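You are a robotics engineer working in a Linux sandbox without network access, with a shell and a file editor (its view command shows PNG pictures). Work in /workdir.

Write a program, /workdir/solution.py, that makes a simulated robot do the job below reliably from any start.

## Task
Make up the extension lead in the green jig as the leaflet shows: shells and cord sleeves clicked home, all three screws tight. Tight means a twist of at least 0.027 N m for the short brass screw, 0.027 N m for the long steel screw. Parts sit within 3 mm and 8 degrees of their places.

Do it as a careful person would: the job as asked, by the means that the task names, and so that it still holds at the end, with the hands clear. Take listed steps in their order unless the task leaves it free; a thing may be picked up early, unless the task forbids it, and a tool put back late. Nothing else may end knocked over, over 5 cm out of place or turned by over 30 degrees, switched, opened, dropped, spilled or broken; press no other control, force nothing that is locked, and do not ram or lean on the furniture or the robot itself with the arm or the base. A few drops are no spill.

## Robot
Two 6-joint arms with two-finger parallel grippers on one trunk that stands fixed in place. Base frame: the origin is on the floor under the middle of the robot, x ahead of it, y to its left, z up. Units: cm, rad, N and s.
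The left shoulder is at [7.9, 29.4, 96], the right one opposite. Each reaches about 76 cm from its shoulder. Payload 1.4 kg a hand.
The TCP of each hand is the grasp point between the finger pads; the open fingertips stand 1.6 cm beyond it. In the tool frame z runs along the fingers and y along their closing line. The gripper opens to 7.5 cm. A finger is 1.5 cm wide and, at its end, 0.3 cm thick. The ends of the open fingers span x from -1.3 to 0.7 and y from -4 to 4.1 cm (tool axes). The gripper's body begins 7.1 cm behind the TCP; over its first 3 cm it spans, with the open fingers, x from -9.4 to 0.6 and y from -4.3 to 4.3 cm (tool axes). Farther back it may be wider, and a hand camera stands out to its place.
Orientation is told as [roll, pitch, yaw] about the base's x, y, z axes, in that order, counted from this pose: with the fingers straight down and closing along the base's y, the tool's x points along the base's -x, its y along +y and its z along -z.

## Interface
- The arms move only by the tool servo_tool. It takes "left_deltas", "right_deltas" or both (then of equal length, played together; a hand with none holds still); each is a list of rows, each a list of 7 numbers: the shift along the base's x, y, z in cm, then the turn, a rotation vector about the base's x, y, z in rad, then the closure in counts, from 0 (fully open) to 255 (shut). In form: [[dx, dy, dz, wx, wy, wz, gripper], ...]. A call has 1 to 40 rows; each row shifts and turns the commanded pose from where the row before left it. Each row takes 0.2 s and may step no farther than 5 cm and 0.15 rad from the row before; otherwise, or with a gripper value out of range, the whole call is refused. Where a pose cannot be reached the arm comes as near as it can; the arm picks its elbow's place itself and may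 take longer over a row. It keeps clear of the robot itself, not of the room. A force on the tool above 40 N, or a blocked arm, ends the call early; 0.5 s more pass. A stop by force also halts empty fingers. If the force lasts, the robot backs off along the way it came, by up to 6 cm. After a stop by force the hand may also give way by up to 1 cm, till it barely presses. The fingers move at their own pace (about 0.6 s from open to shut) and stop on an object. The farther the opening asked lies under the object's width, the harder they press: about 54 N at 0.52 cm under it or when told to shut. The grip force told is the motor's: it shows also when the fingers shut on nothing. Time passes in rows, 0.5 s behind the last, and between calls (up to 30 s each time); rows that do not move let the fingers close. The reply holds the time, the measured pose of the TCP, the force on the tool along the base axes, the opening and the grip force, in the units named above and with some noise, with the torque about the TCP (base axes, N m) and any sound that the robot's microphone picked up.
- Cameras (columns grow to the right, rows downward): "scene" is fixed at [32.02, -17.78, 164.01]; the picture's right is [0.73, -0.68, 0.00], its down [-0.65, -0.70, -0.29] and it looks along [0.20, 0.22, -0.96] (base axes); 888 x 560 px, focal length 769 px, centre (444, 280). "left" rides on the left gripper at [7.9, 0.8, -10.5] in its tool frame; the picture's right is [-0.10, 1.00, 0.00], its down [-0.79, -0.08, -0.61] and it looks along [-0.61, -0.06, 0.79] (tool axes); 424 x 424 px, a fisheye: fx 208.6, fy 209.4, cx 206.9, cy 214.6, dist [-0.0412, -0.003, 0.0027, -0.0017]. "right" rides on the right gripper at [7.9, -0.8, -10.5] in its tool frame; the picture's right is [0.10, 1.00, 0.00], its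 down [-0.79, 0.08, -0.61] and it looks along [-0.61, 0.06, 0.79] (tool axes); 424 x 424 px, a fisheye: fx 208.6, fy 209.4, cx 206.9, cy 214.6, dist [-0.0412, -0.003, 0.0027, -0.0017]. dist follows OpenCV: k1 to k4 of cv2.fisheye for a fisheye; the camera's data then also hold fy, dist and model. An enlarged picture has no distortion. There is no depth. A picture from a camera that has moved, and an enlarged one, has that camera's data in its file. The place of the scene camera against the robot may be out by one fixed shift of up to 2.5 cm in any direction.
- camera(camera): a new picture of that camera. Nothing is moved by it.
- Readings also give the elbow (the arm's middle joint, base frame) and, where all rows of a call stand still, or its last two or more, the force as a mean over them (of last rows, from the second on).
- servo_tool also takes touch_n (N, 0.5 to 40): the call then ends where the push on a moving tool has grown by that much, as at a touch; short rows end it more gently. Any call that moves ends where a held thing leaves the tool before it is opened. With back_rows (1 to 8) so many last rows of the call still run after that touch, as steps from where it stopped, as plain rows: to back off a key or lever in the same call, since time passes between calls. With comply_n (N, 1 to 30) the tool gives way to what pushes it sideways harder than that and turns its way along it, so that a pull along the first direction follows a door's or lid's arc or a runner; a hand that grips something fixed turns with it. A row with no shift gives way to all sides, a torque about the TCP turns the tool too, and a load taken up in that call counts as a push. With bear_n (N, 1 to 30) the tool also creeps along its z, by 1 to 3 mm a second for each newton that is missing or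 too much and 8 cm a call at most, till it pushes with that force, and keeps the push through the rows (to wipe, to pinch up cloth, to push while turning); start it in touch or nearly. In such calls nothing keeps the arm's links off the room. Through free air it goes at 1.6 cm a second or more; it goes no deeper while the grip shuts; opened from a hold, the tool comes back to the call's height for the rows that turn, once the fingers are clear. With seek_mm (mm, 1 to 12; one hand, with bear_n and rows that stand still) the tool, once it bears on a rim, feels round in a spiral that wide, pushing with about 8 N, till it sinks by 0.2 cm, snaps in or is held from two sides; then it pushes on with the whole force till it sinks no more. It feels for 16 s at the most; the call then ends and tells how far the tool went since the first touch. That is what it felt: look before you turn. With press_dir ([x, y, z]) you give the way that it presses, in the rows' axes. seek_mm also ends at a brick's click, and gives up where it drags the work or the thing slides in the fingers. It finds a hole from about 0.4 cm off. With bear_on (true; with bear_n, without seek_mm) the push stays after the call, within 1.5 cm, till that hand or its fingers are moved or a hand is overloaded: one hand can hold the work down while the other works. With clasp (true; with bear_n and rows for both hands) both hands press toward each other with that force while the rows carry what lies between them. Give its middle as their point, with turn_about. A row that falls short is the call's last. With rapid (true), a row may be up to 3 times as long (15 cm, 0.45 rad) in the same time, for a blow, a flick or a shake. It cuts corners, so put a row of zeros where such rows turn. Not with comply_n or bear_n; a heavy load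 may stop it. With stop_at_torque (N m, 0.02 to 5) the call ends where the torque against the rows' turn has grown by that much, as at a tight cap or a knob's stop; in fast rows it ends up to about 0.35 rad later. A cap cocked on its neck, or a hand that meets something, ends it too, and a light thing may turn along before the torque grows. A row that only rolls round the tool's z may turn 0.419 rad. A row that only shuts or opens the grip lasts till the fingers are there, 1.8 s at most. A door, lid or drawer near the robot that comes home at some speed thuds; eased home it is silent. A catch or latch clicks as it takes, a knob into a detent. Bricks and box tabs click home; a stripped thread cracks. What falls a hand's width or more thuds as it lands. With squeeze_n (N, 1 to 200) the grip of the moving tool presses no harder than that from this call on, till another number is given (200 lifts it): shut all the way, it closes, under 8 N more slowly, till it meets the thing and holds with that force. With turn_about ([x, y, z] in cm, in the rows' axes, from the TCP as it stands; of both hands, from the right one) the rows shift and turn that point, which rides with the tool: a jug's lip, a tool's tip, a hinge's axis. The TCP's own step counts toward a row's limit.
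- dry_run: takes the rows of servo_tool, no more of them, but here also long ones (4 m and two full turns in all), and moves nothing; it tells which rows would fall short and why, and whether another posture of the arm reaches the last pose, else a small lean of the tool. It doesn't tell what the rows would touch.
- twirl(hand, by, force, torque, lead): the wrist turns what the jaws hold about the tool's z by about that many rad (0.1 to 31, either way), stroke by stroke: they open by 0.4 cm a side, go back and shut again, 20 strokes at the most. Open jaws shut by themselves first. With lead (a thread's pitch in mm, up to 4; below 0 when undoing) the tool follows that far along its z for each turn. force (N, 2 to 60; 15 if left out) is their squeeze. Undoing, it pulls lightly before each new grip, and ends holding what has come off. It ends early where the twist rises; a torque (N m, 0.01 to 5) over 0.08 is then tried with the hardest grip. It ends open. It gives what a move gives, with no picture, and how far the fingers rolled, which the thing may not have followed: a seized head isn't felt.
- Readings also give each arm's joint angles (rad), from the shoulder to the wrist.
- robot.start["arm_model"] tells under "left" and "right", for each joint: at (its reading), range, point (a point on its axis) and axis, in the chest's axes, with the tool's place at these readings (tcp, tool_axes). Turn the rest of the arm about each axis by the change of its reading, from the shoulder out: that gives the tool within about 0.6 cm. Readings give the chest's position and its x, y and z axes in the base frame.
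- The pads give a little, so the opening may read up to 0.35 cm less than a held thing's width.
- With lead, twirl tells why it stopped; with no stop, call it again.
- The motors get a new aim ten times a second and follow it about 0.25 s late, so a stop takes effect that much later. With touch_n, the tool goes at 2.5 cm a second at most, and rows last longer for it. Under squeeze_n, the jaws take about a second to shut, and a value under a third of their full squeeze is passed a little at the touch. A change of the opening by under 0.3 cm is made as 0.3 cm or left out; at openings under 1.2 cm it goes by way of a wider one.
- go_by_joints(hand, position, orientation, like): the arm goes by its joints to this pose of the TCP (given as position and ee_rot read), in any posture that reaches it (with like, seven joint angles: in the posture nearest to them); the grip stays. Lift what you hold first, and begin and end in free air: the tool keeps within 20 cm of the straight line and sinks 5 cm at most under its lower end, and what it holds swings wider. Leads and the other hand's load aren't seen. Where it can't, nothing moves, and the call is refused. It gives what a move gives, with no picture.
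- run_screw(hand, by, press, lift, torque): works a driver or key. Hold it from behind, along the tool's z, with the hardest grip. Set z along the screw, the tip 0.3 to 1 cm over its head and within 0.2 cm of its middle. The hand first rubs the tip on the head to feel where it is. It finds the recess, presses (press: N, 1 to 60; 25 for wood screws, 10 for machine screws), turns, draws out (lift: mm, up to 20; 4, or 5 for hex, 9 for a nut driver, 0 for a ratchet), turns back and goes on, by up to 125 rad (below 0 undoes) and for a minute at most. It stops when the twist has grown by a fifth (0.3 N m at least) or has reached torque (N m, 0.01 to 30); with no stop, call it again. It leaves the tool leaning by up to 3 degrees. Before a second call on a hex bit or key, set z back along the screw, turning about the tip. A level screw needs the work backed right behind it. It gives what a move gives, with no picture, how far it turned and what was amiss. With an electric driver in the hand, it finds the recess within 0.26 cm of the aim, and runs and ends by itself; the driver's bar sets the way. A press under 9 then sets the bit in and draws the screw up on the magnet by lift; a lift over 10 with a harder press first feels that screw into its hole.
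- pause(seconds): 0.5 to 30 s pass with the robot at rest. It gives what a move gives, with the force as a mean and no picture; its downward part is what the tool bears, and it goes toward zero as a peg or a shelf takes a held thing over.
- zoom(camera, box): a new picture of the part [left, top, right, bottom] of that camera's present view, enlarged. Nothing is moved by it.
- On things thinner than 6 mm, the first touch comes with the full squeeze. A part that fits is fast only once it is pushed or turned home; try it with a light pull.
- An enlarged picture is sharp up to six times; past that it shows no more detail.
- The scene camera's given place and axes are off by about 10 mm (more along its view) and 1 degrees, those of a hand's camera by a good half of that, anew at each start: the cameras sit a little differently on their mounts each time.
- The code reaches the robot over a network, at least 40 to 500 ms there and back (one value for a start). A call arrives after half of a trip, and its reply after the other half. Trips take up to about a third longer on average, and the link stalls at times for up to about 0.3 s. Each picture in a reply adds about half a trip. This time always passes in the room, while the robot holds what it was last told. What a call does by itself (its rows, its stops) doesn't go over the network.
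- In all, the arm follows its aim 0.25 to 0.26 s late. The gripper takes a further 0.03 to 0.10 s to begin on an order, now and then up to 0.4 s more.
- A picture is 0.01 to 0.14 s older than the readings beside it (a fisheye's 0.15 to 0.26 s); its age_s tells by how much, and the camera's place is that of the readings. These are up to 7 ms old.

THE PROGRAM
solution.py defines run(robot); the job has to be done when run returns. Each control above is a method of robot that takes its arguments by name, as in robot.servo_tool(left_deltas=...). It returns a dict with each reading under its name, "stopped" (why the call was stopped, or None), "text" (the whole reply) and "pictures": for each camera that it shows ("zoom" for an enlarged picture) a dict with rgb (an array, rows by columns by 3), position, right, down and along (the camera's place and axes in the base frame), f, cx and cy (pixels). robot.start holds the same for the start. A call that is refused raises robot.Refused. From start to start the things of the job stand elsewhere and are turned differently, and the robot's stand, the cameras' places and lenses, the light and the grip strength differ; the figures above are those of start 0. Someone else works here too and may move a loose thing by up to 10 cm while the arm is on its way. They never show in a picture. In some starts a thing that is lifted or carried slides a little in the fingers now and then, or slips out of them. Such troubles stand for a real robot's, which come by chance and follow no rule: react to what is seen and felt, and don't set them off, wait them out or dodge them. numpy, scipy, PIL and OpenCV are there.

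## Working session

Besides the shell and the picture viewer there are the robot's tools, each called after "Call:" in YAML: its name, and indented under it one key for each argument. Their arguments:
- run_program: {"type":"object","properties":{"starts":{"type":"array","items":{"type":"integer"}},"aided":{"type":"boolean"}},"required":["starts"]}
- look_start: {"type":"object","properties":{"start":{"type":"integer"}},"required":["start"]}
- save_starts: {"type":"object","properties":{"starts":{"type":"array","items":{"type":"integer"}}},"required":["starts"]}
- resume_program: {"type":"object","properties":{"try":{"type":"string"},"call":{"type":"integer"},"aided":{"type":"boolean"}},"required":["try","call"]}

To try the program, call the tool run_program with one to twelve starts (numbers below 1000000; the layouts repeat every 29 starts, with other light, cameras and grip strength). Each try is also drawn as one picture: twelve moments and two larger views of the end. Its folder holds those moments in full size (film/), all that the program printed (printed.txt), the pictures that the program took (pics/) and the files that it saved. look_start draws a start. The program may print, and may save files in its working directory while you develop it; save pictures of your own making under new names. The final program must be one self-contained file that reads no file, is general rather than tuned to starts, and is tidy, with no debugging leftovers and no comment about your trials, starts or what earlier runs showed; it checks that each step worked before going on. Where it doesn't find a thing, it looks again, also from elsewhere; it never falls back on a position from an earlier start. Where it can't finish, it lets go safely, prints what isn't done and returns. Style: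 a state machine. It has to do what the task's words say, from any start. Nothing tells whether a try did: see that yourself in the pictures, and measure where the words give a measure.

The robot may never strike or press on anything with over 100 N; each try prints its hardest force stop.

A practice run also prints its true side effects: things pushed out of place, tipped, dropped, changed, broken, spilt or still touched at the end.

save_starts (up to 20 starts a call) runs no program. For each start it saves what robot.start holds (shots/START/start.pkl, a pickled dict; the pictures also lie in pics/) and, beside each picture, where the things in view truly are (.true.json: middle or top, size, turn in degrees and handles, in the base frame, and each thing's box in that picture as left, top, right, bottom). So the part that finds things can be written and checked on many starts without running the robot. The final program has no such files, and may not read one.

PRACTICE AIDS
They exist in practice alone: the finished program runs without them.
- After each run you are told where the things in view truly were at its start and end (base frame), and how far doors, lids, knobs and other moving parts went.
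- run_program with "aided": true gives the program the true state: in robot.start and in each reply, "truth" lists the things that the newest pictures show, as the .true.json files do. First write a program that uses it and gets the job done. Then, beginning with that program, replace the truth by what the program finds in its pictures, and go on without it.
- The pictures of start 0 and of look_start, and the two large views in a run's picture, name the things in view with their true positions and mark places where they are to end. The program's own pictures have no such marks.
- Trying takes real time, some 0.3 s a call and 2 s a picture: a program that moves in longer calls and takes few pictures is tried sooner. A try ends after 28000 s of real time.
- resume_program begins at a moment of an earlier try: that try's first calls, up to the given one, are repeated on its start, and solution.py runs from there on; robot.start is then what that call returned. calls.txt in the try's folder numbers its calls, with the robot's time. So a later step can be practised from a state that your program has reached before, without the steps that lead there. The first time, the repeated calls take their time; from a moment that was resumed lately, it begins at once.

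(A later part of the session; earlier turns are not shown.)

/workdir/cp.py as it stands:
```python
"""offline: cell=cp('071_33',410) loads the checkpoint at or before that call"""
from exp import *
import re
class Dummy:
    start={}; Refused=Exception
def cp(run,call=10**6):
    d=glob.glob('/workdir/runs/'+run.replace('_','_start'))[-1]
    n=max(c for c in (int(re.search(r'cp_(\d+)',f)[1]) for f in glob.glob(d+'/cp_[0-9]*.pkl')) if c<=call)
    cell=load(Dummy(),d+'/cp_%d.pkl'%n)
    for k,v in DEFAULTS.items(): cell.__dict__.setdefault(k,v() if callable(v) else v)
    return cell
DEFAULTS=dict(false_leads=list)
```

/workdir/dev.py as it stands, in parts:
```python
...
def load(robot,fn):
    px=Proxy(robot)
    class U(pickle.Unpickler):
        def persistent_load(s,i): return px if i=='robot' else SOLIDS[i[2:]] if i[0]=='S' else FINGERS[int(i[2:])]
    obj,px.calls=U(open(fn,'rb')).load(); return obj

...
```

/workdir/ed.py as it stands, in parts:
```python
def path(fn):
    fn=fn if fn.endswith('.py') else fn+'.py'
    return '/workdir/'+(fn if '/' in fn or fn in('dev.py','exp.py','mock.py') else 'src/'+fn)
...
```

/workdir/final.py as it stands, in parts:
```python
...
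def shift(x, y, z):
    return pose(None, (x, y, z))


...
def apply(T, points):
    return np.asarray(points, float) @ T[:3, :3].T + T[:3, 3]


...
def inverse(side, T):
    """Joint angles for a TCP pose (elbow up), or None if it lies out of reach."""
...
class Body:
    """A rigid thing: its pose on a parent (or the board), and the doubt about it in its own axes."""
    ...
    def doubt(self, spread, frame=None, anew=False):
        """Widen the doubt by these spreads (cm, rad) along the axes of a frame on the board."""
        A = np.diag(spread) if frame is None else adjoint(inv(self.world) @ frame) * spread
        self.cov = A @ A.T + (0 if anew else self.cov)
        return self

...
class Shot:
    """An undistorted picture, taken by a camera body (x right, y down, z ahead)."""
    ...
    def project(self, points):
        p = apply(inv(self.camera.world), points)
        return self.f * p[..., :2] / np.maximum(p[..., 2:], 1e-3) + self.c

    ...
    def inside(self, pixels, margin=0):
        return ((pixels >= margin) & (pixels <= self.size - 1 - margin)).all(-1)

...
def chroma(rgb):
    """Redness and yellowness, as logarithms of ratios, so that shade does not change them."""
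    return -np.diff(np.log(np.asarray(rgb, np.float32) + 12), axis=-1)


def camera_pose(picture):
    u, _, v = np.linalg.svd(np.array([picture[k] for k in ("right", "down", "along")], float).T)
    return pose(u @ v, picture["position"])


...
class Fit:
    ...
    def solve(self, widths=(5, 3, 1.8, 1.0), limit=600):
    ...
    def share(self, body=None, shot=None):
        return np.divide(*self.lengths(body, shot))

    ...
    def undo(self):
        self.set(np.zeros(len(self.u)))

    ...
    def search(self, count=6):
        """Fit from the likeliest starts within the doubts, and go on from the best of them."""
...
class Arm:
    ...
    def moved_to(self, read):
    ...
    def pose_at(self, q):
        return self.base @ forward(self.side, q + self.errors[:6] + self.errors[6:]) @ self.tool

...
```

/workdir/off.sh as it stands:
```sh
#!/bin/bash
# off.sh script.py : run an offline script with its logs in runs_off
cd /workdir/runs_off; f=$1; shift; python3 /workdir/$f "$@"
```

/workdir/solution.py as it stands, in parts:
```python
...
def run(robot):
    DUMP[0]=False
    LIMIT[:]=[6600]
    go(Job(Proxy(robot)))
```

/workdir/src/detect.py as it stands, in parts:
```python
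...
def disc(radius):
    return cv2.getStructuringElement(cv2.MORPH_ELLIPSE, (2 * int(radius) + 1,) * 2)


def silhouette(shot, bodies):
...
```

View /workdir/pics/a.png

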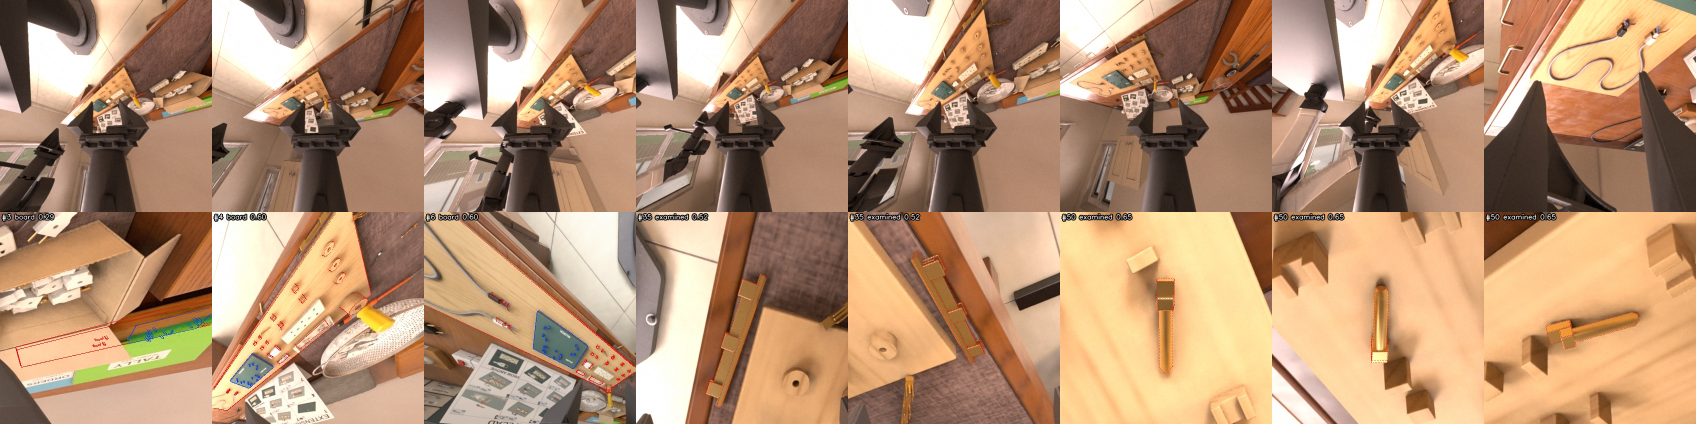

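```bash
cd /workdir; cat runs/071_start34/pics/003_zoom.json | tr -d ' \n' | cut -c1-400; echo; head -4 runs/071_start34/calls.txt | cut -c1-200
cat >> cp.py <<'E'
import json
def rundir(run): return glob.glob('/workdir/runs/'+run.replace('_','_start'))[-1]
def pic(run,n):
    f=rundir(run)+'/pics/%03d_zoom'%n; p=json.load(open(f+'.json')); p['rgb']=np.array(Image.open(f+'.png').convert('RGB')); return p
def piclist(run,lo=0,hi=10**6): return sorted(n for n in (int(os.path.basename(f).split('_')[0]) for f in glob.glob(rundir(run)+'/pics/*_zoom.png')) if lo<=n<=hi)
E
python3 -c "
from cp import *
p=pic('071_34',3); print({k:v for k,v in p.items() if k!='rgb'})"
```

```text
{"position":[19.69,44.9,112.09],"right":[0.0967,0.9951,0.0198],"down":[0.7875,-0.0886,0.6098],"along":[0.6086,-0.0434,-0.7923],"f":686.2,"cx":211.6,"cy":232.9,"age_s":0.179}

1 2.8 s servo_tool
2 4.2 s servo_tool
3 4.3 s zoom
4 5.6 s servo_tool
{'position': [19.69, 44.9, 112.09], 'right': [0.0967, 0.9951, 0.0198], 'down': [0.7875, -0.0886, 0.6098], 'along': [0.6086, -0.0434, -0.7923], 'f': 686.2, 'cx': 211.6, 'cy': 232.9, 'age_s': 0.179}
```

```bash
cd /workdir; cat >> cp.py <<'E'
@cache
def trace(run):
    rows=[]
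    for l in open(rundir(run)+'/trace.txt'):
        m=re.match(r'(\d+) (\w) n.*\| at +(\S+) +(\S+) +(\S+) w(\S+)',l)
        if m: rows.append((int(m[1]),m[2],np.array([float(m[k]) for k in (3,4,5)]),float(m[6])))
    return rows
def seen(cell,run,n):
    """the arm and the Shot of recorded picture n; the arm is put where it then was"""
    p=pic(run,n); opts=[]
    for arm in cell.arms.values():
        rows=[r for r in trace(run) if r[0]<n and r[1]==arm.side[0]]
        read=camera_pose(p)@inv(arm.told_mount); q=inverse(arm.side,read)
        if rows and q is not None: opts.append((np.linalg.norm(apply(arm.pose_at(q),(0,0,TIP_Z))-rows[-1][2]),arm.side,read,rows[-1][3]))
    _,side,read,w=min(opts,key=lambda o:o[0]); arm=cell.arms[side]; arm.width=w
    for b,s in zip(arm.fingers,(1,-1)): b.T=shift(0,s*w/2,0)
    arm.moved_to(read)
    return arm,Shot(p,Body(np.eye(4),None,arm.camera).doubt((0.01,0.01,0.08,0.001,0.001,0.001)))
def calls(run,pat): return [int(l[1:].split()[0]) for l in open(rundir(run)+'/log.txt') if re.search(pat,l)]
E
cat > t13.py <<'E'
from cp import *
np.set_printoptions(precision=2,suppress=True,linewidth=200)
def col(shot,mask):
    px=shot.image[mask>0]
    return px if len(px)>20 else np.zeros((0,3))
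out={}
for s in range(30,42):
    run='071_%d'%s
    if not calls(run,'== NEXT'): continue
    n0=calls(run,'== NEXT')[0]; cell=cp(run,n0); data={}
    for c in calls(run,r'\] found (rail|prong|steel|brass)'):
      if c<=n0:
        for n in [k for k in piclist(run,c-11,c)][1::2]+[k for k in piclist(run,c-11,c)][0:1]:
            arm,shot=seen(cell,run,n)
            vis=[b for b in cell.parts if b.kind in METALS and shot.inside(shot.project(b.middle),30)]
            for b in cell.parts: b.doubt((.1,.1,.1,.03,.03,.03))
            f=Fit([(shot,vis+[cell.board],cell.screens)],[arm.hand]+vis).solve((8,5,3,1.6,1))
            hands=arm.fingers; D=data.setdefault(arm.side,{})
            for b in vis:
                if f.share(b)>0.45: D.setdefault(METALS[b.kind],[]).append(col(shot,cv2.erode(silhouette(shot,[b]),disc(2))*(1-silhouette(shot,hands))))
            rest=cv2.dilate(silhouette(shot,cell.parts+hands+[arm.hand]),disc(5))
            D.setdefault('wood',[]).append(col(shot,cv2.erode(silhouette(shot,[cell.board]),disc(6))*(1-rest)*(1-cv2.dilate(silhouette(shot,[cell.jig]),disc(5))))[::20])
            D.setdefault('jig',[]).append(col(shot,cv2.erode(silhouette(shot,[cell.jig]),disc(4))*(1-rest))[::5])
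            f.undo()
    for n in piclist(run,0,30):
        pass
    for side,ns in zip(('left','right'),[calls(run,r'\] camera #\d+ %s'%k)[-1] for k in 'lr']):
        arm=cell.arms[side]; p=pic(run,[k for k in piclist(run,0,ns)][-2]); shot=Shot(p,Body(arm.camera.T))
        fs=[Body(shift(0,sg*0.6,0),FINGERS[sg]) for sg in (1,-1)]
        m=np.zeros((424,424),np.uint8)
        for b in fs:
            for piece in b.solid.pieces[:2]: cv2.fillConvexPoly(m,cv2.convexHull(np.round(shot.project(apply(b.T,piece))).astype(np.int32)),1)
        data.setdefault(side,{})['finger']=[col(shot,cv2.erode(m,disc(5)))[::10]]
        data[side]['ref']=arm.wood
    out[s]=data
    for side,D in data.items():
        line='%d %s ref%s'%(s,side[0],D['ref'])
        for k in ('finger','jig','wood','brass','steel'):
            px=np.vstack(D.get(k,[np.zeros((0,3))]))
            if len(px): line+=' %s %s %3d'%(k[0],np.median(chroma(px),0),np.median(px[:,0]))
        print(line,flush=True)
pickle.dump(out,open('/workdir/colours.pkl','wb'))
E
time ./off.sh t13.py
```

```text
30 r ref[0.26 0.4 ] f [0.06 0.09] 160 j [-0.21  0.05]  71 w [0.22 0.36] 198
30 l ref[0.22 0.36] f [0.23 0.22] 126 j [-0.14  0.06]  68 w [0.24 0.37] 166 b [0.31 0.67] 157 s [0.19 0.11]  48
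31 l ref[0.11 0.29] f [0.1  0.02]  73 j [-0.31 -0.02]  74 w [0.12 0.3 ] 146 b [0.25 0.68] 142 s [-0.04  0.  ] 116
31 r ref[0.23 0.37] f [-0.05 -0.  ] 135
33 r ref[0.26 0.45] f [0.06 0.11] 181 j [-0.19  0.13]  75 w [0.27 0.46] 170 b [0.34 0.73] 143
33 l ref[0.24 0.45] f [0.23 0.21] 121 j [-0.14  0.14]  83 w [0.28 0.47] 174 b [0.27 0.68] 154 s [0.26 0.38]  94
34 r ref[0.24 0.37] f [0.17 0.1 ] 213 j [-0.23  0.09]  82 w [0.23 0.37] 240
34 l ref[0.07 0.37] f [0.24 0.18] 160 j [0.   0.11]  98 w [0.35 0.44] 232 s [0.31 0.33] 113
35 l ref[0.27 0.41] f [0.19 0.18] 104 j [-0.1  0.1]  53 w [0.28 0.41] 140 b [0.35 0.71] 123 s [0.15 0.13]  92
35 r ref[0.27 0.44] f [0.22 0.15] 129
36 l ref[0.23 0.41] f [0.24 0.34] 126 j [-0.13  0.11]  76 w [0.24 0.44] 166 b [0.33 0.76] 119 s [0.17 0.22]  63
36 r ref[0.23 0.39] f [0.07 0.18] 171 j [-0.22  0.07]  72 w [0.23 0.39] 180 b [0.31 0.67] 121
37 l ref[0.19 0.33] f [0.09 0.08]  79 j [-0.25  0.01]  59 w [0.2  0.35] 149 b [0.28 0.64] 130 s [0.12 0.16] 113
37 r ref[0.24 0.36] f [-0.    0.02] 136 j [-0.28  0.02]  54 w [0.19 0.34] 146 b [0.25 0.6 ] 128
38 l ref[0.25 0.38] f [0.27 0.26] 125 j [-0.12  0.06]  83 w [0.27 0.39] 168 b [0.35 0.7 ] 142 s [0.15 0.15] 107
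38 r ref[0.24 0.39] f [0.1  0.11] 165 j [-0.04  0.07]  78 w [0.27 0.38] 114
39 l ref[0.16 0.37] f [0.14 0.12] 143 j [-0.25  0.08] 101 w [0.22 0.38] 211 b [0.33 0.69] 185 s [0.12 0.17] 157
39 r ref[0.28 0.43] f [0.04 0.08] 184 j [-0.21  0.06] 103 w [0.2  0.35] 210
40 l ref[0.22 0.37] f [0.21 0.26] 184 j [-0.07  0.02] 111 w [0.25 0.41] 176 b [0.38 0.75] 139 s [0.1  0.15] 114
40 r ref[0.25 0.4 ] f [0.18 0.3 ] 191 j [-0.18  0.09]  76 w [0.25 0.41] 173 b [0.33 0.72] 152
41 r ref[0.2  0.36] f [0.02 0.05] 173 j [-0.3   0.05]  76 w [0.2  0.36] 214 b [0.25 0.59] 151
41 l ref[0.19 0.34] f [0.22 0.18]  86 j [-0.2   0.06]  72 w [0.22 0.38] 158 b [0.35 0.73] 122 s [0.1  0.12]  83
real	1m12.110s
user	1m11.032s
sys	0m0.948s
```

```bash
cd /workdir; wc -l src/*.py; cat full.sh rs.sh sum.sh lg.sh ed.py cp.py
```

```text
   306 src/arm.py
   360 src/cell.py
   284 src/detect.py
   211 src/driving.py
   422 src/fit.py
    87 src/grips.py
    39 src/hand.py
   240 src/handling.py
   258 src/job.py
   138 src/kin.py
   171 src/parts.py
   130 src/passing.py
   237 src/plan.py
    69 src/search.py
  2952 total
#!/bin/bash
# full.sh [extra python] : solution.py for whole runs with dev hooks
cat > /workdir/solution.py <<X
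import sys; sys.path.insert(0,'/workdir')
from exp import *
def run(robot):
    DUMP[0]=False
    $1
    go(Job(Proxy(robot)))
X
#!/bin/bash
# rs.sh run cp [extra python] : solution.py that resumes a checkpoint
cat > /workdir/solution.py <<X
import sys; sys.path.insert(0,'/workdir')
from exp import *
def run(robot):
    cell=resume(robot,'$1','$2')
    $3
    go(cell)
X
#!/bin/bash
# sum.sh run : one block per start
for d in /workdir/runs/$1_*; do
echo "## $(basename $d): $(grep '==' $d/log.txt | tail -1 | cut -c1-80) | $(tail -1 $d/printed.txt | cut -c1-${W:-70})"
grep -E 'trouble|CRASH|thud|crack|Error' $d/log.txt | sed -E 's/ [0-9]+s\]/]/; s/ trouble the//; s/ is not where it was/ lost/' | cut -c1-70 | head -${N:-10} | tr '\n' ';'; echo; done
#!/bin/bash
# lg.sh run [from-call] [to-call] : short view of a log
f=$(ls -d /workdir/runs/*$1* | tail -1)/log.txt
awk -v a=${2:-0} -v b=${3:-999999} '{n=substr($1,2)+0} n>=a && n<=b' $f | grep -E "${P:-==|PICK|PUT|trouble|check|TRUE|SOUND|STOP|shut|taken|put }" | grep -vE '== (CHECK|ROUTE|SEAT|PICK)' | sed -E 's/ +/ /g; s/\[ /[/g; s/ [0-9]+s\]/]/' | cut -c1-${W:-150}
def path(fn):
    fn=fn if fn.endswith('.py') else fn+'.py'
    return '/workdir/'+(fn if '/' in fn or fn in('dev.py','exp.py','mock.py') else 'src/'+fn)
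def sub(fn,a,b,n=1):
    fn=path(fn); s=open(fn).read(); assert a in s,(fn,a); open(fn,'w').write(s.replace(a,b) if n==0 else s.replace(a,b,n))
def cut(fn,a,b,new):
    """replace from a up to (not including) b; b=None: to the end"""
    fn=path(fn); s=open(fn).read(); i=s.index(a); j=len(s) if b is None else s.index(b,i+1); open(fn,'w').write(s[:i]+new+s[j:])
"""offline: cell=cp('071_33',410) loads the checkpoint at or before that call"""
from exp import *
import re
class Dummy:
    start={}; Refused=Exception
def cp(run,call=10**6):
    d=glob.glob('/workdir/runs/'+run.replace('_','_start'))[-1]
    n=max(c for c in (int(re.search(r'cp_(\d+)',f)[1]) for f in glob.glob(d+'/cp_[0-9]*.pkl')) if c<=call)
    cell=load(Dummy(),d+'/cp_%d.pkl'%n)
    for k,v in DEFAULTS.items(): cell.__dict__.setdefault(k,v() if callable(v) else v)
    return cell
DEFAULTS=dict(false_leads=list)
import json
def rundir(run): return glob.glob('/workdir/runs/'+run.replace('_','_start'))[-1]
def pic(run,n):
    f=rundir(run)+'/pics/%03d_zoom'%n; p=json.load(open(f+'.json')); p['rgb']=np.array(Image.open(f+'.png').convert('RGB')); return p
def piclist(run,lo=0,hi=10**6): return sorted(n for n in (int(os.path.basename(f).split('_')[0]) for f in glob.glob(rundir(run)+'/pics/*_zoom.png')) if lo<=n<=hi)
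@cache
def trace(run):
    rows=[]
    for l in open(rundir(run)+'/trace.txt'):
        m=re.match(r'(\d+) (\w) n.*\| at +(\S+) +(\S+) +(\S+) w(\S+)',l)
        if m: rows.append((int(m[1]),m[2],np.array([float(m[k]) for k in (3,4,5)]),float(m[6])))
    return rows
def seen(cell,run,n):
    """the arm and the Shot of recorded picture n; the arm is put where it then was"""
    p=pic(run,n); opts=[]
    for arm in cell.arms.values():
        rows=[r for r in trace(run) if r[0]<n and r[1]==arm.side[0]]
        read=camera_pose(p)@inv(arm.told_mount); q=inverse(arm.side,read)
        if rows and q is not None: opts.append((np.linalg.norm(apply(arm.pose_at(q),(0,0,TIP_Z))-rows[-1][2]),arm.side,read,rows[-1][3]))
    _,side,read,w=min(opts,key=lambda o:o[0]); arm=cell.arms[side]; arm.width=w
    for b,s in zip(arm.fingers,(1,-1)): b.T=shift(0,s*w/2,0)
    arm.moved_to(read)
    return arm,Shot(p,Body(np.eye(4),None,arm.camera).doubt((0.01,0.01,0.08,0.001,0.001,0.001)))
def calls(run,pat): return [int(l[1:].split()[0]) for l in open(rundir(run)+'/log.txt') if re.search(pat,l)]
```

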